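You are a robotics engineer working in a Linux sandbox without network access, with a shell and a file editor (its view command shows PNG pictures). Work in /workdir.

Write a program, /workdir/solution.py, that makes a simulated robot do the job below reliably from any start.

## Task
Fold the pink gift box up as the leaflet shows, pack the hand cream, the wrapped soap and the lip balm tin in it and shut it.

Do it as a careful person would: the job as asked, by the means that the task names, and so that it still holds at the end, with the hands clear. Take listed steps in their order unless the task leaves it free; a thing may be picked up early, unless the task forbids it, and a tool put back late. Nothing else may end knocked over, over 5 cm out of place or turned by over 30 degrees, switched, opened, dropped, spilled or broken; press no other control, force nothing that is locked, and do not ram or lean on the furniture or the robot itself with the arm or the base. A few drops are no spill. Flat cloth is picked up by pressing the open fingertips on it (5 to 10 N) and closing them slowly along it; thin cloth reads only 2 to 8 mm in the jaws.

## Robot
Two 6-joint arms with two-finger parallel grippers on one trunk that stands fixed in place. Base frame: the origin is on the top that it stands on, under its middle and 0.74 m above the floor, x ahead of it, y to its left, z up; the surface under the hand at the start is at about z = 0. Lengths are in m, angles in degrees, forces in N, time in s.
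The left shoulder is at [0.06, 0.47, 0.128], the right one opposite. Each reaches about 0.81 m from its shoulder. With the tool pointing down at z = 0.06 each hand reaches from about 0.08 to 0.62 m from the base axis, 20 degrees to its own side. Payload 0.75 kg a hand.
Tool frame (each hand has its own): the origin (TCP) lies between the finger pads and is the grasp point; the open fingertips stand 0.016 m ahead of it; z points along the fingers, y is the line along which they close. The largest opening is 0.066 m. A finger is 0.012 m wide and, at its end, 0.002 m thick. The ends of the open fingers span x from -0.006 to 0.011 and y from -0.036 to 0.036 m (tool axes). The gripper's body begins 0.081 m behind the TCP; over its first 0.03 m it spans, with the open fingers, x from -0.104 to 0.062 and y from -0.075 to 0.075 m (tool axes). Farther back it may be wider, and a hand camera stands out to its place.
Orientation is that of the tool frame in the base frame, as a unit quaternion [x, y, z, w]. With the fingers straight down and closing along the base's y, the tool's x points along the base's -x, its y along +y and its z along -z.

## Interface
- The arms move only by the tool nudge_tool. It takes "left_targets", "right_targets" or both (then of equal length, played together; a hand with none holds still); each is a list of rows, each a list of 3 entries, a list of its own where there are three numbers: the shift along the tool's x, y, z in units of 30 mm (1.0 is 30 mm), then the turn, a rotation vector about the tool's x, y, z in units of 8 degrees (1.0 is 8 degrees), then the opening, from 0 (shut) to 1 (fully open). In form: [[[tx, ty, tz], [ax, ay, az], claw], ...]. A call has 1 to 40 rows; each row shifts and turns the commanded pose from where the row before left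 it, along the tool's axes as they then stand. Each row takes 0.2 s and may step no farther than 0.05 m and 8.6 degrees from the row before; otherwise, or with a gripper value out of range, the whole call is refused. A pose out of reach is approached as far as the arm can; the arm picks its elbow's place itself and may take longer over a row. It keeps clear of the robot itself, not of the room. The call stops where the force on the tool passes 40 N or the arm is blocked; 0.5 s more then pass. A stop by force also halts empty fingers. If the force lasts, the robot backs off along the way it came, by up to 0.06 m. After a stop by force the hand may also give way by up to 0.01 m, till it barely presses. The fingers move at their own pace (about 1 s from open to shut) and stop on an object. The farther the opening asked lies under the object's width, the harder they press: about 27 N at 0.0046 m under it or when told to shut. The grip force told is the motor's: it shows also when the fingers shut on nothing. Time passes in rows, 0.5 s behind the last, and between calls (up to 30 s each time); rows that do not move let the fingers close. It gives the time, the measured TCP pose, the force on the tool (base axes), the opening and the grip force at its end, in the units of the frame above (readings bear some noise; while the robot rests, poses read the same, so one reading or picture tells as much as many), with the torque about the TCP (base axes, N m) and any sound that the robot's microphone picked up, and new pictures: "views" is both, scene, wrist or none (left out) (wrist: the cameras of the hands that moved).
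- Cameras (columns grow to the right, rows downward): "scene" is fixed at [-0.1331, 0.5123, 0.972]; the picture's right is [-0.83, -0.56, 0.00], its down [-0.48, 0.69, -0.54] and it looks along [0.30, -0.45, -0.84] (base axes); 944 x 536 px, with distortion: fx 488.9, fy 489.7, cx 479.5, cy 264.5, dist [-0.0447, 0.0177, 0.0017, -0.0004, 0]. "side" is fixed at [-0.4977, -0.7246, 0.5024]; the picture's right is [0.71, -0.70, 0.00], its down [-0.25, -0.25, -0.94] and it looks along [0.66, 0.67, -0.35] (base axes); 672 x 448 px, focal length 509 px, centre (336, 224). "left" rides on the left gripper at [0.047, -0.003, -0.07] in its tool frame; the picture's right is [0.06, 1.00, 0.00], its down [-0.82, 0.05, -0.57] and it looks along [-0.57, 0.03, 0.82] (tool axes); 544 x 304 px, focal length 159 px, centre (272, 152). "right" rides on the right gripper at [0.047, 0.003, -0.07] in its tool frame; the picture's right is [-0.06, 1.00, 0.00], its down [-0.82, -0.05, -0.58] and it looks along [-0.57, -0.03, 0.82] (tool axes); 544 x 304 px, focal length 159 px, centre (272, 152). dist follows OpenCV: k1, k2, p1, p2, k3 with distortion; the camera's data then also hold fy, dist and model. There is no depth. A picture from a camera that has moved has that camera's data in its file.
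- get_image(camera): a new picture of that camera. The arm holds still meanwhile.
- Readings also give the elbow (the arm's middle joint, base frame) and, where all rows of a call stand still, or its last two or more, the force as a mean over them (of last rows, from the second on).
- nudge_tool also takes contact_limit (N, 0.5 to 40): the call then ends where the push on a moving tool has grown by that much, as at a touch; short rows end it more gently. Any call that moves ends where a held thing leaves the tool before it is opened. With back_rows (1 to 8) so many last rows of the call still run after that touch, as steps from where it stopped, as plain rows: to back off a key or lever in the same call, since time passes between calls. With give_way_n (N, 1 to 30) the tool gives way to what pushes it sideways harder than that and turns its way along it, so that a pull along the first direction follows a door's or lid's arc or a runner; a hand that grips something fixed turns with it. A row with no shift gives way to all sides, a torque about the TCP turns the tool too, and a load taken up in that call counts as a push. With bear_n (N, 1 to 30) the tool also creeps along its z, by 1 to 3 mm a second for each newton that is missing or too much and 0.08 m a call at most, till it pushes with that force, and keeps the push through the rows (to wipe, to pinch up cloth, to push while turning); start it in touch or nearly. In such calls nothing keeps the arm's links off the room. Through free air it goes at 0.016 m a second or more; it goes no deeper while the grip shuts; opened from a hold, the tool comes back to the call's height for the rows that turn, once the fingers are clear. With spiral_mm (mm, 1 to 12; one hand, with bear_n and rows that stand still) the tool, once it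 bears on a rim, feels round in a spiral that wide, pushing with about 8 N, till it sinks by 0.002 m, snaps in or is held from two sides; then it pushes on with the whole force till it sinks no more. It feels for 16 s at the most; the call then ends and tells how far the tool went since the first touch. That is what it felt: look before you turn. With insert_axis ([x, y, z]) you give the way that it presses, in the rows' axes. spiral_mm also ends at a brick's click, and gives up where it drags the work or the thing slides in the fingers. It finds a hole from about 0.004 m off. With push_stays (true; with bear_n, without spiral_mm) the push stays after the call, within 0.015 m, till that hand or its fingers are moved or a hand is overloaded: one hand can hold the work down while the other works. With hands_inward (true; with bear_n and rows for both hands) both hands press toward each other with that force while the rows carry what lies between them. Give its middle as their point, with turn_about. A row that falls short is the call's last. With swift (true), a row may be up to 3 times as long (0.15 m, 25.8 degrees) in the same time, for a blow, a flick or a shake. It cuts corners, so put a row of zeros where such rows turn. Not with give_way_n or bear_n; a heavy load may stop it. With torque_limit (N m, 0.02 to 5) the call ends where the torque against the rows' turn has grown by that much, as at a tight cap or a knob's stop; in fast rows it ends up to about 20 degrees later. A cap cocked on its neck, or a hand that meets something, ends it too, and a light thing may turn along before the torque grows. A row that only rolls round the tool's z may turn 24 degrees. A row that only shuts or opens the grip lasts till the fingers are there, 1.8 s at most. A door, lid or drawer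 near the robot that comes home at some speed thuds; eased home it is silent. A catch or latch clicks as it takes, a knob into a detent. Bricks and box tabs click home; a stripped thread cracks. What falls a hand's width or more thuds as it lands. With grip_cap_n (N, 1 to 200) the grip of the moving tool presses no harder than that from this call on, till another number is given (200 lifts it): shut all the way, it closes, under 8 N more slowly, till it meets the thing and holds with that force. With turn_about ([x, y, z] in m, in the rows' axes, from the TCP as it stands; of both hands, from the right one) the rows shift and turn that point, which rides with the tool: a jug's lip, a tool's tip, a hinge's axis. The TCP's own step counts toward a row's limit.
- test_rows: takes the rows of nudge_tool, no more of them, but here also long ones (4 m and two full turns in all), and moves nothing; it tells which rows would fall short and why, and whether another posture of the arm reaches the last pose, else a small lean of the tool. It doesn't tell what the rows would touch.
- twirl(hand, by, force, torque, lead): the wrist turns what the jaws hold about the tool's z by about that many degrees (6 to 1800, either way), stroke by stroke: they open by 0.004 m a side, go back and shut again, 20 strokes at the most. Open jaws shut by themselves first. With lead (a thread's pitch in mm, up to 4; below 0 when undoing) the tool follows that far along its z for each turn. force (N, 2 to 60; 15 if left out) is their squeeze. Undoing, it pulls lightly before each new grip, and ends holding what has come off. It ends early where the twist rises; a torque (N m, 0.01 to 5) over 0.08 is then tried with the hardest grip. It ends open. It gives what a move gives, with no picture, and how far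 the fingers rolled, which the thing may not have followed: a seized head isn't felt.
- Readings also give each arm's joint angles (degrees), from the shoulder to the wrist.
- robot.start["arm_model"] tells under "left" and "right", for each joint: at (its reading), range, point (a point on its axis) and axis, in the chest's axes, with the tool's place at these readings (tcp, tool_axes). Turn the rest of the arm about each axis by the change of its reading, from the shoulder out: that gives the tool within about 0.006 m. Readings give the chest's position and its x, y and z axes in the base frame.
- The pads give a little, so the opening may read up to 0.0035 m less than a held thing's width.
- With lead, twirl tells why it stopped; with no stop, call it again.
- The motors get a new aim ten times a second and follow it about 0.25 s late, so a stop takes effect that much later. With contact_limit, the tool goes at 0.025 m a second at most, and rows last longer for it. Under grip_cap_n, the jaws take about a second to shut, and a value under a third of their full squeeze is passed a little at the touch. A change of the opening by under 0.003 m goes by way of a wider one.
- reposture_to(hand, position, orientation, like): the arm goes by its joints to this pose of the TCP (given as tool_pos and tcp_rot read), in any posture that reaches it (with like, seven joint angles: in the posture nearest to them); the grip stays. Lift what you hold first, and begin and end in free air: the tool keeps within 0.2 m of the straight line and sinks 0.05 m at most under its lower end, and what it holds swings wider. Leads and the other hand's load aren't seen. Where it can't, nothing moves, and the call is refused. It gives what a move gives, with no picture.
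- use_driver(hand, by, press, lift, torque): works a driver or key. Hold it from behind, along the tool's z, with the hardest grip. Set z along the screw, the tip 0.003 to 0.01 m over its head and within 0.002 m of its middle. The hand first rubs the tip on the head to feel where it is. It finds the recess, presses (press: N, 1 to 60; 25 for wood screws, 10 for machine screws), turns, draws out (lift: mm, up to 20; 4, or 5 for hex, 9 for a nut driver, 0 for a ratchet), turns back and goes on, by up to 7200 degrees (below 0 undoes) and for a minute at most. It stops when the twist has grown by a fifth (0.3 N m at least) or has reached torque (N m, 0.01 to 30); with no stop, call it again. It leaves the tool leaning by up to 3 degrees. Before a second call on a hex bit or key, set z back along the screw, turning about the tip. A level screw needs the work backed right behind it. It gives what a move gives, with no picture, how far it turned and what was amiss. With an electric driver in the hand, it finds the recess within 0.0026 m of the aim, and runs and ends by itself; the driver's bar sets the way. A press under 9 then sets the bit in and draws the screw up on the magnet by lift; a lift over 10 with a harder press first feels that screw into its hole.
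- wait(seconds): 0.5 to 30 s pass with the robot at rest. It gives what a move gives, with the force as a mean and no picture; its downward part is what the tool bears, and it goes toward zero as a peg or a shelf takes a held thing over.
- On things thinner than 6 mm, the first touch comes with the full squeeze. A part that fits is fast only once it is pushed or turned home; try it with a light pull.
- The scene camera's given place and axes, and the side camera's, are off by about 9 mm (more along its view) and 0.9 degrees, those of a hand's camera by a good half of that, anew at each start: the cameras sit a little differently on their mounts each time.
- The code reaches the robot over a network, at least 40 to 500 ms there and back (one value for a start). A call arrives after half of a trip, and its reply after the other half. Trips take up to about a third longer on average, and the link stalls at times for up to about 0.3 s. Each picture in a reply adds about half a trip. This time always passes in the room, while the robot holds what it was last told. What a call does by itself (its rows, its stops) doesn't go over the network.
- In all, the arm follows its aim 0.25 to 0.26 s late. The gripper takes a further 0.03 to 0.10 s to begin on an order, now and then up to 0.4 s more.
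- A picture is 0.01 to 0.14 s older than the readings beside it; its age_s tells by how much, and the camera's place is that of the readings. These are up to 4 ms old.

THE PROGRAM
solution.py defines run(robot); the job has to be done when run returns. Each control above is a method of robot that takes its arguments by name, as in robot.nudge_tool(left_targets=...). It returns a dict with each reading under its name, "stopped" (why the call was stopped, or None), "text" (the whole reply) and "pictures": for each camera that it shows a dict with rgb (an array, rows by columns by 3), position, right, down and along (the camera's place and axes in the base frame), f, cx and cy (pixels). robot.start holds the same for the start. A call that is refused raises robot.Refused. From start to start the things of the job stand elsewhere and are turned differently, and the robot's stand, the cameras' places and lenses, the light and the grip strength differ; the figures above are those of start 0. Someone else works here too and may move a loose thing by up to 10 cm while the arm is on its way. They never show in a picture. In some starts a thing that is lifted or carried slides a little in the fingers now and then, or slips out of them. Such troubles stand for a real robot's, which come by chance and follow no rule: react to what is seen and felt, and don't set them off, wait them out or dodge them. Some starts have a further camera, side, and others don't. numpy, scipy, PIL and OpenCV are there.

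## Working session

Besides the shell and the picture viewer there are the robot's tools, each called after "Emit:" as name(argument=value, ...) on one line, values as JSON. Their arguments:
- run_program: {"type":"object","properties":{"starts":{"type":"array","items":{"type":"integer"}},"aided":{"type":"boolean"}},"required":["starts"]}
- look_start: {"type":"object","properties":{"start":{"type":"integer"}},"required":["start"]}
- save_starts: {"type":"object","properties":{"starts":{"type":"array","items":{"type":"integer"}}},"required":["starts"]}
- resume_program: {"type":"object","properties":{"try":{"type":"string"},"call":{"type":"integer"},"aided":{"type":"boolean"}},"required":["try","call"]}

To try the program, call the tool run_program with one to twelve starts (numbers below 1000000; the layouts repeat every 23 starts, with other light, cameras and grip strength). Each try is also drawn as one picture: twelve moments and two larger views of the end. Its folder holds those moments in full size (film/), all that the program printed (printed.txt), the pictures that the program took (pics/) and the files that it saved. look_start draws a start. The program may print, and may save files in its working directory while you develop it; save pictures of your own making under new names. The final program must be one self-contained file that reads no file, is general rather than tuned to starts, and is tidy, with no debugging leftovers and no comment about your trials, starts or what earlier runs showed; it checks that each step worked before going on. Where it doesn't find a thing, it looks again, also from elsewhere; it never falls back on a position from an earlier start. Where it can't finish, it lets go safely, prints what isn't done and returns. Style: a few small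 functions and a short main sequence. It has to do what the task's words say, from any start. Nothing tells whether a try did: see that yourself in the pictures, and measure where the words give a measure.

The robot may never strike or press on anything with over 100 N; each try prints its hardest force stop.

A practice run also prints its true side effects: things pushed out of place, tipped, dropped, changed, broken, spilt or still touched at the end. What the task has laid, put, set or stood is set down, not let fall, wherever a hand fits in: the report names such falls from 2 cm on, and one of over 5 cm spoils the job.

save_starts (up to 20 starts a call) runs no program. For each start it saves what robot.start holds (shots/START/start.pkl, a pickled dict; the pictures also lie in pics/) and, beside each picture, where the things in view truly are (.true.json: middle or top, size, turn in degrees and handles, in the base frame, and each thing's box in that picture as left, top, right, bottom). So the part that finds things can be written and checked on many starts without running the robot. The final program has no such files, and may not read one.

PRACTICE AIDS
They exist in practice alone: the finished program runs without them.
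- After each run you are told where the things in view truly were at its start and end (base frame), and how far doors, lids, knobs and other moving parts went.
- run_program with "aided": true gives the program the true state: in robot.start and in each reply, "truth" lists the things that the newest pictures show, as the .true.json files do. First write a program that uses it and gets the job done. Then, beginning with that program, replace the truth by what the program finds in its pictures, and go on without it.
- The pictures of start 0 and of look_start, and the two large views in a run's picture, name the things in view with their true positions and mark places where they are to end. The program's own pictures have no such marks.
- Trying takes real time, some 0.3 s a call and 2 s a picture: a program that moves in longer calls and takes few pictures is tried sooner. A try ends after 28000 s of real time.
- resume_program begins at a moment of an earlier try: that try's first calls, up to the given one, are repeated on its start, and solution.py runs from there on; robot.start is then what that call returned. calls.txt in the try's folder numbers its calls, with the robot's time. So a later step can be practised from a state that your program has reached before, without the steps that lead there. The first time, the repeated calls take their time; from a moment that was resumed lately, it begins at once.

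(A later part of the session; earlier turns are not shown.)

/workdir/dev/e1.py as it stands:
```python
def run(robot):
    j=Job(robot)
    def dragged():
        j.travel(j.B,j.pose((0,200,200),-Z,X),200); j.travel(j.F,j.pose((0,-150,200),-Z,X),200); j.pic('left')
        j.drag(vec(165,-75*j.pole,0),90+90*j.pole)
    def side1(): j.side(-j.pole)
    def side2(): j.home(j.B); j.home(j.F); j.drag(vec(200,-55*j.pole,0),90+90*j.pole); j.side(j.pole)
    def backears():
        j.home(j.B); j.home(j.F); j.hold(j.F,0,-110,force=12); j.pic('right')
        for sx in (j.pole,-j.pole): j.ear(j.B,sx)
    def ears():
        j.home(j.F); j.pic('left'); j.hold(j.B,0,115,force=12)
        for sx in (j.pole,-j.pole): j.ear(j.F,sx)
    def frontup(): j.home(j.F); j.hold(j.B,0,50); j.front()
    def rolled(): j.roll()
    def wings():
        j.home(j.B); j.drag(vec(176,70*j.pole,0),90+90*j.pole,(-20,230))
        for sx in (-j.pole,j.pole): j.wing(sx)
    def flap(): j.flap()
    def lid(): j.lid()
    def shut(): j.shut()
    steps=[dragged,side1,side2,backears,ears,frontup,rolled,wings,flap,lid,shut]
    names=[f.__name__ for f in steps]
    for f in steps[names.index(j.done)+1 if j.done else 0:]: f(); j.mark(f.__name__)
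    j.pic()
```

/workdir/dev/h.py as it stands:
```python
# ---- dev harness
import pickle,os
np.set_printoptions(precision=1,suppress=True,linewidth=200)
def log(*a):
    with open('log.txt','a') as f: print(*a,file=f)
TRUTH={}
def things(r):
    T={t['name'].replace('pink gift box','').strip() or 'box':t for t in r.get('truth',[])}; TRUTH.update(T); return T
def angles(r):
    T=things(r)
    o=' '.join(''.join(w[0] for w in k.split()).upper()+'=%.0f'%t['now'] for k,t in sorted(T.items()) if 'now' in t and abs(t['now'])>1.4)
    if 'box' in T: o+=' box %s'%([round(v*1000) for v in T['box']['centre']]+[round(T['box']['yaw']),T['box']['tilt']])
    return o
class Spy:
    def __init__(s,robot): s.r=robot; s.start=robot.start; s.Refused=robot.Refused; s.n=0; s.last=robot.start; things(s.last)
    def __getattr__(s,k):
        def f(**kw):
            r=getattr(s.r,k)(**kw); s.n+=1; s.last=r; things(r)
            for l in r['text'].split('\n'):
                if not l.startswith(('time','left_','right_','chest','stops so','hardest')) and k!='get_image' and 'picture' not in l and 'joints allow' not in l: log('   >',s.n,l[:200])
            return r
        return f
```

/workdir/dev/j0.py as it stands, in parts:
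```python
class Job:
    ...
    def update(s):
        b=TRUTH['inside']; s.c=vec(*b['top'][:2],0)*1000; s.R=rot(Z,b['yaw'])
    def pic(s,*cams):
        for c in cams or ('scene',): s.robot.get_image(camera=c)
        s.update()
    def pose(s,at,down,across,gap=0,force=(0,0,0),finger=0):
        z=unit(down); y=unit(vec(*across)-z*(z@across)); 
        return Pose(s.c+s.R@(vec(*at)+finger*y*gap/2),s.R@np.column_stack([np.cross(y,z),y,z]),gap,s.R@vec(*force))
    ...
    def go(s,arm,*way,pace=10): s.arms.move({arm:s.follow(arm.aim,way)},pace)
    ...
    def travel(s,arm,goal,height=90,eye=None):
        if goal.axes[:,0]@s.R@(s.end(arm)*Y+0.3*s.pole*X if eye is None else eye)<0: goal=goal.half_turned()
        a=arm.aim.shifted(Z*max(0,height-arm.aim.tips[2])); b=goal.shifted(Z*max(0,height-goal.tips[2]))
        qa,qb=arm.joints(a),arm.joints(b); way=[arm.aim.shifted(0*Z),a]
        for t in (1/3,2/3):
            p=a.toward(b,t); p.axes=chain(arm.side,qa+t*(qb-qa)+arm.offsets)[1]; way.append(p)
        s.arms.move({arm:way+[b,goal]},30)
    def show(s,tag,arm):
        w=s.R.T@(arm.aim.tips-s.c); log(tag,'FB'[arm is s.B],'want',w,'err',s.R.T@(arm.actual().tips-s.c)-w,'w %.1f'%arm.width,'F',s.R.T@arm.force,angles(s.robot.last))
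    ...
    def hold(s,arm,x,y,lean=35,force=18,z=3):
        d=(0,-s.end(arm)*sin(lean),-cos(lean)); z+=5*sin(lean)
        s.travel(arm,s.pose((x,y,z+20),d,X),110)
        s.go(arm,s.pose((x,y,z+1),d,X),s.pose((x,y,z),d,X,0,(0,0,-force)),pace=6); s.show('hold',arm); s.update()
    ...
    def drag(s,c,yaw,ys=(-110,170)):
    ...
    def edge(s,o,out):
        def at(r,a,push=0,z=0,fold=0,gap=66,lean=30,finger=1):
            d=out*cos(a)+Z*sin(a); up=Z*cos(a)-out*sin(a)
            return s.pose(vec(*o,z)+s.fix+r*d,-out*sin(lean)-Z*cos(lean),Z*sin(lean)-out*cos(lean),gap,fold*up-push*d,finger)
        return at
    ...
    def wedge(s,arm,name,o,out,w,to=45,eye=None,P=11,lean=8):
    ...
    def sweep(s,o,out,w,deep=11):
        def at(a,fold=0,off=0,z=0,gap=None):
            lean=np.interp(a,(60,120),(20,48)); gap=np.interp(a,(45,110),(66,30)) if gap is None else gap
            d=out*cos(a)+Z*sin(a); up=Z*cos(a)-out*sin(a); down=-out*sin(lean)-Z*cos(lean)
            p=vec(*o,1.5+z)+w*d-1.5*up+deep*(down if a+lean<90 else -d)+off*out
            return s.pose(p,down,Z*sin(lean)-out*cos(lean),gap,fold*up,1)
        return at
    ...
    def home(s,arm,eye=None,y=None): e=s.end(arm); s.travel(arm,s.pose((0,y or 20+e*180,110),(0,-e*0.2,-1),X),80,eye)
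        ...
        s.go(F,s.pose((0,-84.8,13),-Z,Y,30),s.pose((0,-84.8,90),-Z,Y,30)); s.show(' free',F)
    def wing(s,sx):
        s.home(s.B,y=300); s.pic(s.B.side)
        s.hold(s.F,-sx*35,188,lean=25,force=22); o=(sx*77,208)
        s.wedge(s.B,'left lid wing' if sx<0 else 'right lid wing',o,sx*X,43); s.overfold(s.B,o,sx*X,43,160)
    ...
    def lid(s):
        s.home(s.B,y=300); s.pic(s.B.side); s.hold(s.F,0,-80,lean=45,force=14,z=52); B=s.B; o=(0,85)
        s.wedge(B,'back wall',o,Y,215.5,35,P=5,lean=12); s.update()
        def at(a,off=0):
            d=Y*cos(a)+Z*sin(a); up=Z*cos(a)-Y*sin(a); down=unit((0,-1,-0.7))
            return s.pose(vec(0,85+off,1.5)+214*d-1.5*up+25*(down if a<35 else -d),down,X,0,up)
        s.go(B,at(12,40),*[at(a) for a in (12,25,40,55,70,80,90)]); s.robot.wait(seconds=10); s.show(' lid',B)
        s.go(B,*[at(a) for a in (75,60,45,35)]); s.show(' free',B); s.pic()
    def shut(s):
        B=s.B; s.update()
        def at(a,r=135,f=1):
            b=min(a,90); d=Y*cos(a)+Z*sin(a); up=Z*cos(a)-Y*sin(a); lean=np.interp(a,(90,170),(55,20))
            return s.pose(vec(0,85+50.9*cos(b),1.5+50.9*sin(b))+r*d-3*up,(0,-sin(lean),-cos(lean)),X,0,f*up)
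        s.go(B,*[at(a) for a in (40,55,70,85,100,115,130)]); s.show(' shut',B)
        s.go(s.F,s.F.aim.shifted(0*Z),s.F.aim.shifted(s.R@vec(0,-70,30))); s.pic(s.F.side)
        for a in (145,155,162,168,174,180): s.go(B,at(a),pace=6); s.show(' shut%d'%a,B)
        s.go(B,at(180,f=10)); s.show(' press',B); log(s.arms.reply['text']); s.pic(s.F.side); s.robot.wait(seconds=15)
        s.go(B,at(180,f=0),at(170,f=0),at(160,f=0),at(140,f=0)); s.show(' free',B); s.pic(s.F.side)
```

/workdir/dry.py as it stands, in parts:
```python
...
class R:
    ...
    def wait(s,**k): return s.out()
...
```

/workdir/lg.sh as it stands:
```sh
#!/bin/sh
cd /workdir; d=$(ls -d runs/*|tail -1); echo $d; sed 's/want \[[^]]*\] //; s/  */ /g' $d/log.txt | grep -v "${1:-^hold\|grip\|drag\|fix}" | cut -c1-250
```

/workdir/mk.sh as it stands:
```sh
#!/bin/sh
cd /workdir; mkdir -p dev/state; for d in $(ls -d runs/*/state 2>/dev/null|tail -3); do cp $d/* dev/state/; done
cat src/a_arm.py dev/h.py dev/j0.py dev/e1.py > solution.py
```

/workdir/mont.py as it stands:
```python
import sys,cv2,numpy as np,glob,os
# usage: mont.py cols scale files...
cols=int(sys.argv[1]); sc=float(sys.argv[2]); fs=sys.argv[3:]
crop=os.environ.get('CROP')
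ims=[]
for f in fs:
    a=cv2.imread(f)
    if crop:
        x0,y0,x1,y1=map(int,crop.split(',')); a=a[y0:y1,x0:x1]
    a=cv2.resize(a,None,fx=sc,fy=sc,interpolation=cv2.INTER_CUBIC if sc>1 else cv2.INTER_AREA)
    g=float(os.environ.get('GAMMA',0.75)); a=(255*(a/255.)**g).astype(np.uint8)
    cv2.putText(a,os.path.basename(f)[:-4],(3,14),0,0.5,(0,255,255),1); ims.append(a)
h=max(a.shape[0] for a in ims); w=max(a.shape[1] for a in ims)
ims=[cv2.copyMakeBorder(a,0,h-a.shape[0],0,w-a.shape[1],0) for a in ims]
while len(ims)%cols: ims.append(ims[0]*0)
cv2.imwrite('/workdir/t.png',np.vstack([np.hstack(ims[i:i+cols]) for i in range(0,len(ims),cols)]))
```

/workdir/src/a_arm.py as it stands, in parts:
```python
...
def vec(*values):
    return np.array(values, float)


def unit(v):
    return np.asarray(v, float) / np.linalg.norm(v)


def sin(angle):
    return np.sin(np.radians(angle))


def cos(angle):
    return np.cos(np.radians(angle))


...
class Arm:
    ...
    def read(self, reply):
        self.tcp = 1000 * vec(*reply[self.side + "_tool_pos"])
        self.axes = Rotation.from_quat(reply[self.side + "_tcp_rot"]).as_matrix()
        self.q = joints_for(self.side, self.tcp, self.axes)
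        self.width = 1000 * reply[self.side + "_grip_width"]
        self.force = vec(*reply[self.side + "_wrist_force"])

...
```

View /workdir/t.png

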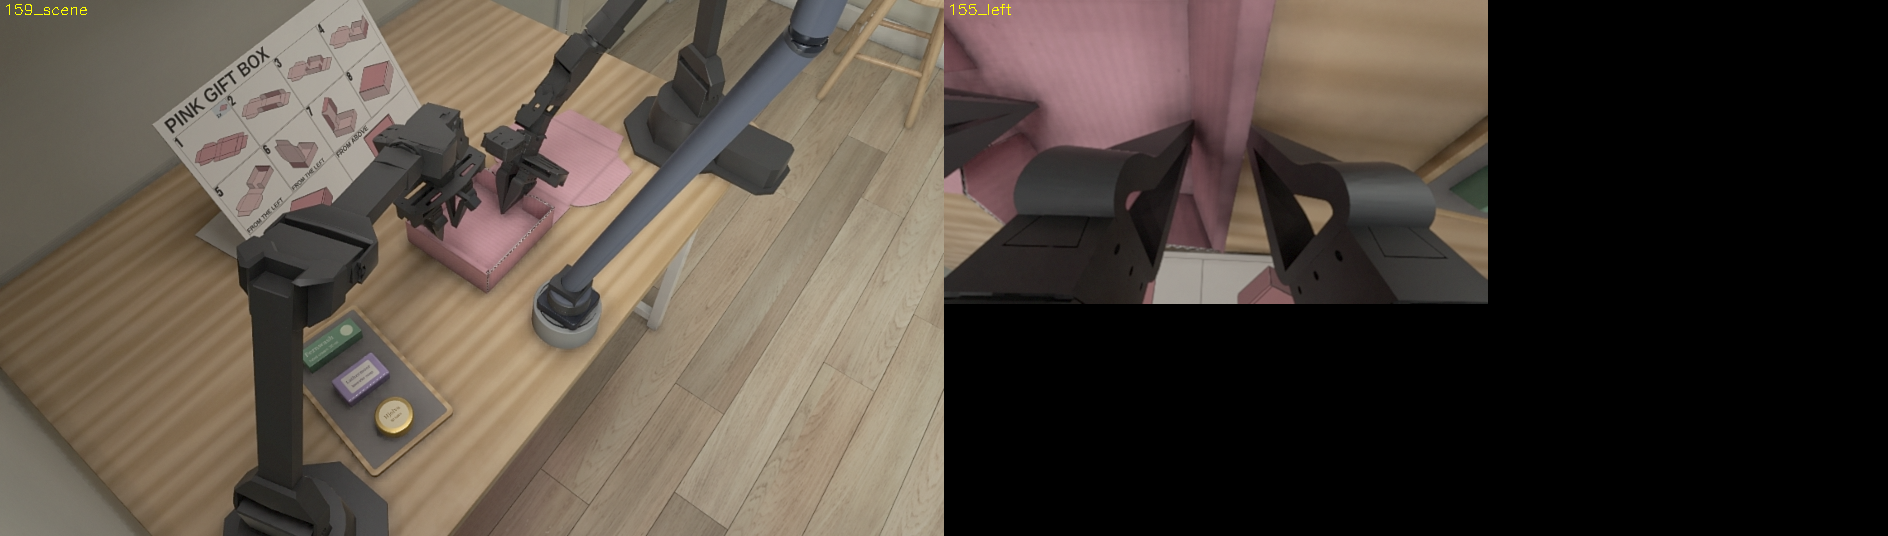

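```bash
cd /workdir && python - <<'E'
s=open('dev/j0.py').read()
s=s.replace("s.home(s.B,y=300); s.pic(s.B.side)\n        s.hold(s.F,0,200,lean=25,force=22); o=(0,299)","s.home(s.B,y=330); s.pic(s.B.side)\n        s.hold(s.F,0,180,lean=28,force=24); o=(0,299)")
s=s.replace("s.home(s.B,y=300); s.pic(s.B.side); s.hold(s.F,0,-80,lean=45,force=14,z=52)","s.home(s.B,y=330); s.pic(s.B.side); s.hold(s.F,0,-10,lean=25,force=16)")
s=s.replace("s.home(s.B,y=300)","s.home(s.B,y=330)")
s=s.replace("        B=s.B; s.update()\n        def at(a,r=135","        B=s.B; s.update(); s.hold(s.F,0,-82,lean=25,force=14,z=52)\n        def at(a,r=135")
open('dev/j0.py','w').write(s)
E
./mk.sh; python dry.py rolled
```

```text
NEAR {'hands': 16} run:421>wings:414>home:343>travel:288
NEAR {'hands': 6} run:421>wings:415>wing:374>hold:294>travel:288
NEAR {'hands': 13} run:421>wings:415>wing:375>wedge:321>travel:288
NEAR {'hands': 13} run:421>wings:415>wing:375>wedge:325
NEAR {'hands': 3} run:421>wings:415>wing:375>wedge:326>braced:298
NEAR {'hands': 7} run:421>wings:415>wing:375>wedge:328>braced:298
NEAR {'hands': 11} run:421>wings:415>wing:375>wedge:329>braced:298
NEAR {'hands': 9} run:421>wings:415>wing:375>overfold:340
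NEAR {'hands': 6} run:421>wings:415>wing:375>overfold:341
NEAR {'hands': 12} run:421>wings:415>wing:375>overfold:342
NEAR {'hands': 3} run:421>flap:416>flap:378>hold:294>travel:288
NEAR {'hands': 17} run:421>flap:416>flap:379>wedge:326>braced:298
NEAR {'hands': 7} run:421>flap:416>flap:379>wedge:328>braced:298
NEAR {'hands': 8} run:421>flap:416>flap:379>wedge:329>braced:298
NEAR {'hands': 12} run:421>lid:417>lid:381>hold:294>travel:288
NEAR {'table': 3} run:421>lid:417>lid:386
NEAR {'hands': 19} run:421>shut:418>shut:393
    for f in steps[names.index(j.done)+1 if j.done else 0:]: f(); j.mark(f.__name__)
                                                             
  File "/workdir/solution.py", line 418, in shut
    def shut(): j.shut()
                
  File "/workdir/solution.py", line 394, in shut
    s.go(s.F,s.F.aim.shifted(0*Z),s.F.aim.shifted(s.R@vec(0,-70,30))); s.pic(s.F.side)
    
  File "/workdir/solution.py", line 280, in go
    def go(s,arm,*way,pace=10): s.arms.move({arm:s.follow(arm.aim,way)},pace)
                                
  File "/workdir/solution.py", line 188, in move
    raise Failed(f"the {arm.side} hand can't reach {pose.tips.round()} with joints {arm.joints(pose).round()}")
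<run_path>.Failed: the left hand can't reach [176. 222.  84.] with joints [-55. -23.  52. -21.  41.  49.]
```

```bash
cd /workdir && python - <<'E'
s=open('dev/j0.py').read()
a=s.index("    def wing(s,sx):"); b=s.index("        def at(a,off=0):\n            d=Y*cos")
s=s[:a]+'''    def ajar(s):
        s.home(s.B,y=330); s.pic(s.B.side); s.hold(s.F,0,30,lean=20,force=20)
        s.wedge(s.B,'back wall',(0,85),Y,257,28,P=5,lean=12); s.home(s.B,y=330); s.pic(s.B.side); s.show('ajar',s.B)
    def crease(s,o,out,to,hold):
        s.fix=np.zeros(3); e=s.edge(o,out); B=s.B; d=(0,sin(28),-cos(28))
        s.travel(s.F,s.pose((*hold,18),d,X),80)
        s.travel(B,e(58,0,z=3,lean=25),90); s.go(B,e(35,0,z=3,lean=25)); s.pic(B.side); s.show(' under',B)
        s.go(s.F,s.pose((*hold,6),d,X),s.pose((*hold,5),d,X,0,(0,0,-22)),pace=6); s.pic(B.side); s.show(' down',B)
        at=s.sweep(o,out,43)
        s.go(B,*[at(a,4) for a in (30,45,65,90,110,130)],pace=6)
        s.go(B,at(to,7)); s.robot.wait(seconds=12); s.pic(B.side); s.show(' over',B)
        s.go(B,*[at(a) for a in (120,90,65)],at(65,z=50)); s.show(' free',B)
        s.home(B,y=330); s.go(s.F,s.pose((*hold,6),d,X),s.pose((*hold,60),d,X)); s.pic(B.side); s.show(' up',B)
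    def wing(s,sx): s.crease((sx*77,238),sx*X,160,(-sx*30,185))
    def flap(s): s.crease((0,299),Y,175,(0,175))
    def lid(s):
        s.hold(s.F,0,-10,lean=25,force=16); B=s.B; o=(0,85)
'''+s[b:]
s=s.replace("s.go(B,at(12,40),*[at(a) for a in (12,25,40,55,70,80,90)])","s.travel(B,at(8,40)); s.go(B,*[at(a) for a in (8,25,40,55,70,80,90)])").replace("unit((0,-1,-0.7))","unit((0,-1,-1))")
s=s.replace("s.R@vec(0,-70,30)","s.R@vec(0,-40,60)")
open('dev/j0.py','w').write(s)
s=open('dev/e1.py').read()
s=s.replace('''    def wings():
        j.home(j.B); j.drag(vec(176,70*j.pole,0),90+90*j.pole,(-20,230))
''','''    def ajar(): j.home(j.F); j.home(j.B); j.drag(vec(176,70*j.pole,0),90+90*j.pole,(-20,230)); j.ajar()
    def wings():
''').replace("rolled,wings","rolled,ajar,wings")
open('dev/e1.py','w').write(s)
E
./mk.sh; python dry.py rolled
```

```text
NEAR {'leaflet': 4} run:427>wings:421>wing:385>crease:378>travel:288
NEAR {'hands': 17} run:427>lid:423>lid:388>hold:294>travel:288
NEAR {'hands': 19} run:427>shut:424>shut:399
    for f in steps[names.index(j.done)+1 if j.done else 0:]: f(); j.mark(f.__name__)
                                                             
  File "/workdir/solution.py", line 424, in shut
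    def shut(): j.shut()
                
  File "/workdir/solution.py", line 400, in shut
    s.go(s.F,s.F.aim.shifted(0*Z),s.F.aim.shifted(s.R@vec(0,-40,60))); s.pic(s.F.side)
    
  File "/workdir/solution.py", line 280, in go
    def go(s,arm,*way,pace=10): s.arms.move({arm:s.follow(arm.aim,way)},pace)
                                
  File "/workdir/solution.py", line 188, in move
    raise Failed(f"the {arm.side} hand can't reach {pose.tips.round()} with joints {arm.joints(pose).round()}")
<run_path>.Failed: the left hand can't reach [176. 192. 114.] with joints [-59. -21.  44. -17.  45.  41.]
```

```bash
cd /workdir && sed -i 's/s.F.aim.shifted(s.R@vec(0,-40,60))/s.pose((0,-150,100),-Z,X)/' dev/j0.py && ./mk.sh; python dry.py rolled
```

```text
NEAR {'leaflet': 4} run:427>wings:421>wing:385>crease:378>travel:288
NEAR {'hands': 17} run:427>lid:423>lid:388>hold:294>travel:288
NEAR {'hands': 19} run:427>shut:424>shut:399
NEAR {'hands': 11} run:427>shut:424>shut:400
NEAR {'hands': 8} run:427>shut:424>shut:401
NEAR {'hands': 2} run:427>shut:424>shut:402
NEAR {'hands': 0} run:427>shut:424>shut:403
dry ok 101 calls 603 s
```

Emit:
resume_program(try="048_start5", call=121, aided=true)

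```text
start 5: the program crashed; ended at 419 s after 16 calls; force stops 1, the hardest at 40 N; side effects: gift is still touched; picture: runs/049_start5/film.png
truly, at the start (base frame, m): pink gift box middle [0.166, -0.078, 0.002], turned -175.0 degrees; hand cream middle [0.233, 0.257, 0.019], turned -99.0 degrees; pink gift box inside top [0.166, -0.079, 0.003], turned -175.0 degrees; wrapped soap middle [0.16, 0.268, 0.019], turned -99.0 degrees; lip balm tin middle [0.085, 0.28, 0.019], turned -99.0 degrees; pink gift box left front ear middle [0.264, 0.043, 0.002], turned to -0.0 degrees (shut 90.0, open 0.0); pink gift box left side middle [0.273, -0.069, 0.002], turned to -0.0 degrees (shut 90.0, open 0.0); gift box leaflet middle [0.501, 0.029, 0.133], turned -83.0 degrees; pink gift box front wall middle [0.157, 0.034, 0.002], turned to -0.0 degrees (shut 90.0, open 0.0); pink gift box wall top middle [0.155, 0.063, 0.002], turned to -0.0 degrees (shut 90.0, open 0.0); pink gift box inner wall middle [0.153, 0.091, 0.002], turned to -0.0 degrees (shut 90.0, open 0.0); pink gift box left back ear middle [0.282, -0.181, 0.002], turned to 0.0 degrees (shut 90.0, open 0.0); pink gift box back wall middle [0.175, -0.19, 0.002], turned to -0.0 degrees (shut 90.0, open 0.0); pink gift box right front ear middle [0.05, 0.026, 0.002], turned to -0.0 degrees (shut 90.0, open 0.0); pink gift box right side middle [0.059, -0.086, 0.002], turned to -0.0 degrees (shut 90.0, open 0.0); gift goods board middle [0.158, 0.268, 0.005], turned -99.0 degrees
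truly, at the end (base frame, m): pink gift box middle [0.186, 0.05, 0.002], turned -179.0 degrees; hand cream middle [0.233, 0.257, 0.019], turned -99.0 degrees; pink gift box inside top [0.186, 0.048, 0.003], turned -179.0 degrees; wrapped soap middle [0.16, 0.268, 0.019], turned -99.0 degrees; lip balm tin middle [0.085, 0.28, 0.019], turned -99.0 degrees; pink gift box lid flap middle [0.189, -0.272, 0.002], turned to 0.1 degrees (shut 90.0, open 0.0); pink gift box left back ear middle [0.24, -0.033, 0.027], turned to 90.6 degrees (shut 90.0, open 0.0); pink gift box right back ear middle [0.133, -0.034, 0.028], turned to 90.6 degrees (shut 90.0, open 0.0); pink gift box left side middle [0.267, 0.05, 0.027], turned to 89.0 degrees (shut 90.0, open 0.0); pink gift box back wall middle [0.187, -0.063, 0.002], turned to 0.1 degrees (shut 90.0, open 0.0); pink gift box right side middle [0.103, 0.049, 0.027], turned to 88.7 degrees (shut 90.0, open 0.0); pink gift box lid middle [0.188, -0.17, 0.002], turned to -0.1 degrees (shut 90.0, open 0.0); pink gift box inner wall middle [0.185, 0.129, 0.029], turned to 99.2 degrees (shut 90.0, open 0.0); pink gift box front wall middle [0.185, 0.136, 0.027], turned to 89.5 degrees (shut 90.0, open 0.0); pink gift box wall top middle [0.185, 0.133, 0.053], turned to 79.9 degrees (shut 90.0, open 0.0); pink gift box left front ear middle [0.237, 0.133, 0.028], turned to 89.6 degrees (shut 90.0, open 0.0)
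truly, parts that move: pink gift box left front ear turns from 90 (shut) to 0 (open) degrees: -0 at the start, -36.4 to 153.3 on the way, 89.6 at the end; pink gift box left side turns from 90 (shut) to 0 (open) degrees: -0 at the start, -0 to 148.8 on the way, 89 at the end; pink gift box front wall turns from 90 (shut) to 0 (open) degrees: -0 at the start, -0.1 to 90.6 on the way, 89.5 at the end; pink gift box wall top turns from 90 (shut) to 0 (open) degrees: -0 at the start, -0.2 to 97.7 on the way, 79.9 at the end; pink gift box inner wall turns from 90 (shut) to 0 (open) degrees: -0 at the start, -0 to 109.5 on the way, 99.2 at the end; pink gift box left back ear turns from 90 (shut) to 0 (open) degrees: 0 at the start, -36.4 to 153.5 on the way, 90.6 at the end; pink gift box back wall turns from 90 (shut) to 0 (open) degrees: -0 at the start, -0.1 to 0.2 on the way, 0.1 at the end; pink gift box right front ear turns from 90 (shut) to 0 (open) degrees: -0 at the start, -29.8 to 154.2 on the way, 89.6 at the end
Traceback (most recent call last):
  File "solution.py", line 427, in run
    for f in steps[names.index(j.done)+1 if j.done else 0:]: f(); j.mark(f.__name__)
                                                             ~^^
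  File "solution.py", line 419, in ajar
    def ajar(): j.home(j.F); j.home(j.B); j.drag(vec(176,70*j.pole,0),90+90*j.pole,(-20,230)); j.ajar()
                                                                                               ~~~~~~^^
  File "solution.py", line 374, in ajar
    s.wedge(s.B,'back wall',(0,85),Y,257,28,P=5,lean=12); s.home(s.B,y=330); s.pic(s.B.side); s.show('ajar',s.B)
    ~~~~~~~^^^^^^^^^^^^^^^^^^^^^^^^^^^^^^^^^^^^^^^^^^^^^
  File "solution.py", line 326, in wedge
    s.braced(arm,at(w-1,0,z=-1,fold=-8),at(w-1,0,max(P,8),z=-1,fold=-8),pace=3)
    ~~~~~~~~^^^^^^^^^^^^^^^^^^^^^^^^^^^^^^^^^^^^^^^^^^^^^^^^^^^^^^^^^^^^^^^^^^^
  File "solution.py", line 298, in braced
    s.arms.move({arm:s.follow(arm.aim,way),o:[Pose(h.tips,h.axes,h.gap,h.force*Z-part*p.force*vec(1,1,0)) for p in way]},pace)
    ~~~~~~~~~~~^^^^^^^^^^^^^^^^^^^^^^^^^^^^^^^^^^^^^^^^^^^^^^^^^^^^^^^^^^^^^^^^^^^^^^^^^^^^^^^^^^^^^^^^^^^^^^^^^^^^^^^^^^^^^^^
  File "solution.py", line 197, in move
    steps = steps[self.play(steps):]
                  ~~~~~~~~~^^^^^^^
  File "solution.py", line 221, in play
    raise Stopped(cut)
<run_path>.Stopped: stopped in row 5 (right hand): the force on the tool passed its limit at 40 N (the readings are from after the stop); the commanded pose is now the measured one
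```

```bash
cd /workdir && ./lg.sh | sed 's/ \(FW\|IW\|LBE\|LFE\|RBE\|RFE\|WT\|LS\|RS\)=[0-9]*//g'
```

```text
runs/049_start5
 > 137 stopped in row 5 (right hand): the force on the tool passed its limit at 40 N (the readings are from after the stop); the commanded pose is now the measured one
```

```bash
cd /workdir && ./lg.sh zzz | sed 's/ \(FW\|IW\|LBE\|LFE\|RBE\|RFE\|WT\|LS\|RS\)=[0-9]*//g'; ls runs/049_start5/film; tail -5 runs/049_start5/calls.txt | cut -c1-400; python mont.py 2 0.8 $(ls runs/049_start5/film/*|tail -2)
```

```text
runs/049_start5
drag miss [ 27. -122.] 0.0
drag miss [ 8. -21.] 0.0
drag miss [ 9. -22.] -1.0
drag F err [ 1.8 -0.9 -5.6] w 0.0 F [-0.6 -0.5 -2.3] box [185, 50, 2, -179, 0]
hold F err [-0.1 0.5 1.9] w 0.0 F [-0.1 4.3 29. ] box [186, 49, 1, -179, 0]
 > 137 stopped in row 5 (right hand): the force on the tool passed its limit at 40 N (the readings are from after the stop); the commanded pose is now the measured one
00_21s.png
01_42s.png
02_59s.png
03_91s.png
04_112s.png
05_134s.png
06_162s.png
07_197s.png
08_237s.png
09_304s.png
10_358s.png
11_419s.png
133 408.8 s nudge_tool
134 411.3 s nudge_tool
135 415.8 s nudge_tool
136 417.7 s nudge_tool
137 419.4 s nudge_tool
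```

View /workdir/t.png

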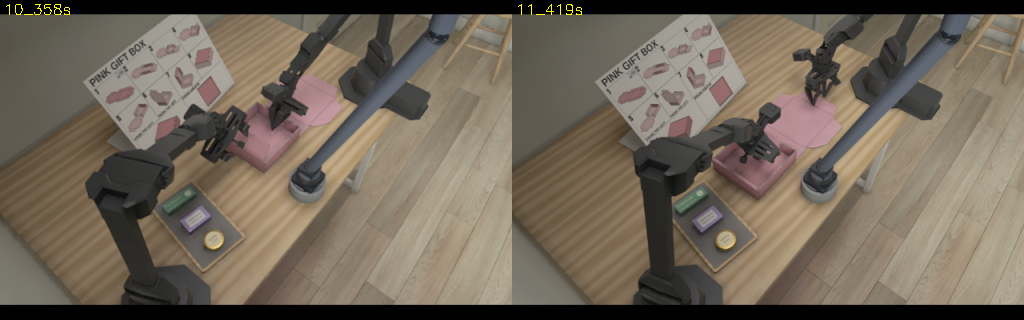

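```bash
cd /workdir && sed 's/want \[[^]]*\] //; s/  */ /g' runs/048_start5/log.txt | grep "fix\|lift\|free\|MARK\|over" | sed 's/ \(LBE\|LFE\|RBE\|RFE\)=[-0-9]*//g' | cut -c1-140 | head -60
```

```text
 fix [0.5 0. 2.1]
 lift B err [14.8 -0.8 -3. ] w 65.9 F [-2.6 -3.1 -1. ] LS=4 box [167, -71, 2, -179, 0]
 free B err [ 0.1 -0.1 1.8] w 65.9 F [0.2 0.8 0.5] LS=4 box [167, -71, 2, -179, 0]
 fix [0.9 0. 2.3]
 lift B err [3. 1.1 0.6] w 65.9 F [-10. -1.8 1.7] LS=51 box [167, -71, 1, -179, 0]
 free B err [-1.2 -0.9 2.3] w 65.9 F [-0. -1.6 0.4] LS=22 box [167, -70, 2, -179, 0]
 over B err [-4.7 0.2 4.8] w 28.4 F [-9.3 0.8 18.1] LS=149 box [167, -70, 1, -179, 0]
 free B err [-0.8 0.6 0.4] w 54.7 F [ 0.2 0.3 -2.9] LS=88 box [166, -70, 2, -179, 0]
MARK side1 call 27 t 75.1 LS=88 box [166, -70, 2, -179, 0]
 fix [1.1 0. 2. ]
 lift B err [-11.2 4.5 -0.5] w 65.7 F [ 0.9 -0.1 -1.8] LS=88 box [199, -50, 2, 180, 0]
 free B err [-0. 1.5 1. ] w 65.7 F [-0.2 -0.2 1.4] LS=88 box [199, -50, 2, 180, 0]
 fix [1.5 0. 2. ]
 lift B err [-11.5 4.6 -1.3] w 65.7 F [ 0.2 0.7 -2.1] LS=88 box [198, -50, 2, 180, 0]
 free B err [-0.5 0.7 0.7] w 65.7 F [-0.9 -0.6 1.6] LS=88 box [198, -50, 2, 180, 0]
 fix [0.9 0. 1.9]
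 lift B err [-11.7 4. -1.1] w 65.7 F [-0.1 -0.1 -2.4] LS=88 RS=6 box [198, -49, 2, 180, 0]
 free B err [0.7 1.5 0.7] w 65.7 F [ 0.2 -0.6 1.6] LS=88 RS=6 box [198, -49, 2, 180, 0]
 fix [0.1 0. 2.1]
 lift B err [-2.3 4.1 -2. ] w 66.2 F [ 6.3 0.9 -1.5] LS=88 RS=50 box [198, -49, 2, 180, 0]
 free B err [0. 0.7 0.6] w 65.8 F [ 0.2 -1. 1. ] LS=88 RS=22 box [198, -49, 2, 180, 0]
 over B err [5.5 0.4 5. ] w 29.2 F [ 9.7 1.9 15.3] LS=88 RS=147 box [199, -49, 1, 180, 0]
 free B err [0.6 1. 0.2] w 55.0 F [ 0.1 -0.6 -1.4] LS=88 RS=88 box [199, -49, 2, 180, 0]
MARK side2 call 59 t 165.1 LS=88 RS=88 box [199, -49, 2, 180, 0]
 free B err [-1.1 2.1 1.1] w 23.8 F [ 0.1 -0.1 -2. ] LS=88 RS=88 box [197, -50, 2, 180, 0]
 free B err [-0.1 1.8 -0.1] w 23.7 F [-0. 0.4 -1.9] LS=89 RS=88 box [200, -50, 2, -179, 0]
MARK backears call 74 t 227.9 LS=89 RS=88 box [200, -50, 2, -179, 0]
 free F err [-0.4 -1.5 -1.3] w 23.8 F [-0.8 -0.4 -2. ] RS=88 box [199, -49, 2, -179, 0]
 free F err [-0.1 -0.7 -2.2] w 24.1 F [ 0.3 -0.3 -1.6] LS=89 box [202, -49, 2, -180, 0]
MARK ears call 88 t 289.3 LS=89 box [202, -49, 2, -180, 0]
 fix [0. 0.5 1.4]
 lift F err [ 2.6 2.5 -1. ] w 66.0 F [ 0.5 -2.8 -0.6] LS=89 RS=88 box [202, -49, 1, -180, 0]
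 free F err [ 2.4 -0.3 -1.3] w 66.0 F [1. 0.7 1.2] LS=89 RS=88 box [202, -49, 1, 180, 0]
 fix [0. 0.1 1.2]
 lift F err [ 2.7 2.3 -2.4] w 65.9 F [ 1.5 -2.8 0. ] LS=89 RS=88 box [202, -50, 2, 180, 0]
 free F err [ 2.2 0.4 -2.1] w 65.9 F [0.7 0.5 2. ] LS=89 RS=88 box [202, -51, 1, 180, 0]
 fix [0. 0.2 1.4]
 lift F err [ 2.3 -0.3 -3.7] w 65.9 F [ 2.3 -5.8 -0.6] FW=34 IW=10 LS=89 RS=88 WT=11 box [202, -50, 1, 180, 0]
 free F err [ 2.6 -0.5 -1.8] w 66.0 F [0. 0. 1.8] FW=11 LS=89 RS=88 box [202, -50, 1, 180, 0]
 free F err [ 3.2 -0.2 -4.2] w 65.8 F [-1.8 2.6 -0.7] FW=43 LS=89 RS=88 box [202, -51, 1, 180, 0]
MARK frontup call 106 t 351.7 FW=43 LS=89 RS=88 box [202, -51, 1, 180, 0]
 free F err [ 1.6 -0.8 -4.9] w 30.1 F [ 0.9 0.5 -2.2] FW=90 IW=101 LS=89 RS=89 WT=78 box [202, -51, 1, 180, 0]
MARK rolled call 121 t 374.0 FW=90 IW=101 LS=89 RS=89 WT=78 box [202, -51, 1, 180, 0]
```

```bash
cd /workdir && for d in runs/0{06,07,08,09,10,11,12,13,14,15,16,17,18,19,20}*; do echo "== $d"; (cat $d/log.txt 2>/dev/null || cat $d/printed.txt) | sed 's/  */ /g' | cut -c1-110 | head -3; done; wc -l dev/e[2-6].py; sed -n 1,40p dev/e2.py | cut -c1-220
```

```text
== runs/006_start7
== runs/007_start5
reset l 2.0 want [-105.5 -270.8 234. ] err [-0. -3. -4.1] F [ 1.5 -2.1 -1.7] qe [-0.3 0.1 -0.9 0.1 0.2 -0.3] b
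reset r 4.2 want [-45.1 75.2 204. ] err [ -0.4 -2.5 -11.7] F [-1.2 -3. 1.2] qe [-0.2 -2.1 0.2 0. -0.3 -0.1] bo
above r 8.7 want [-20. 50. 25.] err [ 1.7 3. -0.5] F [2. 1.6 0.8] qe [ 0.2 0.4 -1.2 0.3 -0.2 -0.3] box [166, -
== runs/008_start5
above r 8.7 want [20. 70. 25.] err [ 1.2 2.6 -0.3] F [0.2 0.7 1.2] qe [ 0.3 0.4 -0.2 -0.1 -0.5 0.4] box [166, 
press r 10.6 want [20. 70. -2.] err [-0.5 -2.2 6.8] F [ 2.8 6.1 15.6] qe [ 0.2 1.2 0.2 -0.4 -0.3 0.7] box [168
above l 14.9 want [-143. -40. 20.] err [ 0.1 -4.5 -3.8] F [ 2.1 -5.1 0.7] qe [-0.3 0.3 -1.8 -0.5 0. -0.1] box 
== runs/009_start5
above r 8.7 want [20. 75. 25.] err [ 1.6 2.5 -1.1] F [ 0.7 -0.6 1.5] qe [ 0.1 0.2 -0.2 0.1 -0.3 0.1] box [166,
press r 10.6 want [20. 75. -2.] err [ 0.4 -1. 6.3] F [ 3. 6.9 18.5] qe [ 0.1 1.1 0.4 0.2 -1. -0.4] box [167, -
above5 l 14.3 want [-143. -70. 20.] err [ 2. -0.9 -3.8] F [-1.2 0.9 1. ] qe [ 0.1 -0.3 0.1 -0.1 -0.3 0.1] box 
== runs/010_start5
above r 8.9 want [-5. 45. 25.] err [ 2.7 4.7 -1.9] F [1.8 1.5 0.9] box [166, -78, 2, -175.0, 0]
press r 10.8 want [-5. 45. -1.] err [-0.5 -0.9 5.4] F [ 1.9 4.9 12.4] box [167, -75, 2, -175.0, 0]
above l 14.7 want [-140. -65. 20.] err [ 1. -1.8 -4.2] F [-1.3 0.8 1. ] box [168, -74, 2, -175.0, 0]
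== runs/011_start5
above r 9.1 want [-5. 45. 25.] err [ 2.4 3.9 -2.3] F [0.4 1.8 1.6] box [166, -78, 2, -175.0, 0]
press r 11.2 want [-5. 45. -5.] err [-0.6 -2.5 9. ] F [ 1.4 6.1 17.1] box [168, -73, 2, -175.0, 0]
above l 15.1 want [-140. -60. 20.] err [ 1. -0.9 -4.2] F [-1.8 0.7 0.8] box [168, -73, 2, -175.0, 0]
== runs/012_start5
above r 6.5 want [-73. 20. 25.] err [ 3.3 2.8 -1.3] F [ 0.1 -0.6 1.6] box [166, -78, 2, -175.0, 0]
down r 8.2 want [-73. 20. 5.] err [ 2.2 1.4 -1.6] F [-0.7 0.4 6.9] box [166, -78, 2, -175.0, 0]
pinch 0.0228 r 14.0 want [-73. 20. 5.] err [ 0.1 1.3 -2.7] F [-2.1 0.4 4.8] box [151, -81, 2, -174.0, 0]
== runs/013_start5
above r 9.0 want [-5. 50. 25.] err [ 1.6 3.9 -1.7] F [1.1 0.7 1.2] box [166, -78, 2, -175.0, 0]
press r 11.1 want [-5. 50. -6.] err [-0.8 -2.6 9. ] F [ 2.6 6.2 18.2] box [168, -73, 2, -176.0, 0]
wedge45
== runs/014_start5
above r 9.1 want [-5. 40. 25.] err [ 1.2 2.7 -0.6] F [2.2 1.7 1. ] box [166, -78, 2, -175.0, 0]
press r 11.2 want [-5. 40. -8.] err [-0.6 -3.4 11. ] F [ 2.8 7.1 20.1] box [169, -72, 2, -176.0, 0]
hard
== runs/015_start5
above r 9.1 want [-5. 40. 25.] err [ 1.2 2.7 -0.6] F [2.2 1.7 1. ] box [166, -78, 2, -175.0, 0]
press r 11.2 want [-5. 40. -6.] err [-0.3 -2.2 9. ] F [ 2.7 5.8 17.6] box [169, -74, 2, -176.0, 0]
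fast8
== runs/016_start5
fold90 l 63.6 want [-110. -84.8 46.5] err [-1.6 -2.2 -4.4] F [ 1.6 -5.4 -0.7] LFE=84 box [165, -72, 2, -175.0,
free l 65.8 want [-110. -123.8 24. ] err [ 1. -0.1 0.9] F [-1.9 3.2 -0.4] LFE=43 box [165, -72, 2, -175.0, 0]
fold110 l 68.3 want [-110. -69.4 43.8] err [-1.4 -3.1 -4.1] F [ 1. -5.5 -0.3] LFE=105 box [165, -72, 2, -175.0
== runs/017_start5
in l 126.5 want [-120. -30. 4.] err [-15.5 -3.6 -4.9] F [-10.8 6.2 11.3] LFE=78 LS=10 RBE=1 box [158, -70, 2, 
30 l 127.7 want [-112.7 -30. 19.5] err [-8.8 -3.8 -3.7] F [-7.1 5.6 -3.3] LFE=78 LS=30 RBE=1 box [158, -70, 2,
fold45 l 128.9 want [-108.4 -30. 28.4] err [-11.4 -2.7 -2.2] F [-6.9 5.8 -1.9] LFE=78 LS=39 RBE=1 box [158, -7
== runs/018_start5
above r 8.9 want [-5. 40. 25.] err [ 1.6 3.1 -0. ] F [0.6 2.1 1.2] box [166, -78, 2, -175.0, 0]
press r 11.0 want [-5. 40. -6.] err [-0.5 -2.4 8.8] F [ 2.8 5.5 17.4] box [169, -73, 2, -176.0, 0]
p20
== runs/019_start5
in l 86.1 want [-120. -40. 5.] err [-11.3 -2.9 -4.9] F [-8. 4.6 7.5] LS=13 box [161, -70, 2, -172.0, 0]
30 l 87.4 want [-112.7 -40. 19.5] err [-9.4 -2.8 -0.8] F [-8.5 6.5 -3. ] LS=36 box [161, -70, 2, -172.0, 0]
fold45 l 88.5 want [-107. -40. 27.] err [-9.9 -1.7 0.4] F [-7.3 7.2 -0.9] LS=45 box [160, -70, 2, -172.0, 0]
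== runs/020_start5
press r 87.3 want [20. 40. -6.] err [ 0.4 -4.1 9.1] F [ 3.4 5.5 16.5] LS=13 box [160, -69, 2, -172.0, 0]
in l 91.1 want [-120. -40. 5.] err [-10.7 -2.5 -4.9] F [-7.8 4.6 7.3] LS=13 box [160, -69, 2, -172.0, 0]
30 l 93.2 want [-81.5 -40. 37.5] err [-12.6 -4.4 2.4] F [-6.9 0.6 1.4] LS=72 box [157, -69, 2, -171.0, 0]
  18 dev/e2.py
  18 dev/e3.py
  22 dev/e4.py
   7 dev/e5.py
  29 dev/e6.py
  94 total
def run(robot):
    L,R=Arm(robot,'left'),Arm(robot,'right'); F=true_frame(robot.start)
    rng=np.random.default_rng(1)
    R.go([(A([0.3,-0.4,0.25]),)])
    for a,sg in((L,1),(R,-1)):
        home=a.ctip(),a.R
        a.go([(A([0.2,0.15*sg,0.2]),axes([0,-sg*0.4,-1],[-sg,0,0]) ,1)])
        for i in range(26):
            p=A([rng.uniform(0.13,0.29),F.c[1]+rng.uniform(-0.1,0.1),rng.uniform(0.04,0.11)])
            z=[rng.uniform(-0.6,0.3),-sg*rng.uniform(0.2,1.1),-1]
            ang=np.radians(rng.uniform(-60,60)+(0 if i<13 else 150*sg))
            y=[-sg*np.cos(ang),sg*np.sin(ang),0]
            if i==13:
                a.go([(A([0.2,0.1*sg,0.15]),axes([0,-sg*0.4,-1],[0,1,0]))])
            a.go([(p,axes(z,y))]); 
            a.go([(p,),(p,)],views='wrist'); a.show()
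        a.go([(A([0.2,0.15*sg,0.2]),axes([0,-sg*0.4,-1],[0,1,0])),home])
    pickle.dump((robot.start,LOG),open('log.pkl','wb'))
```

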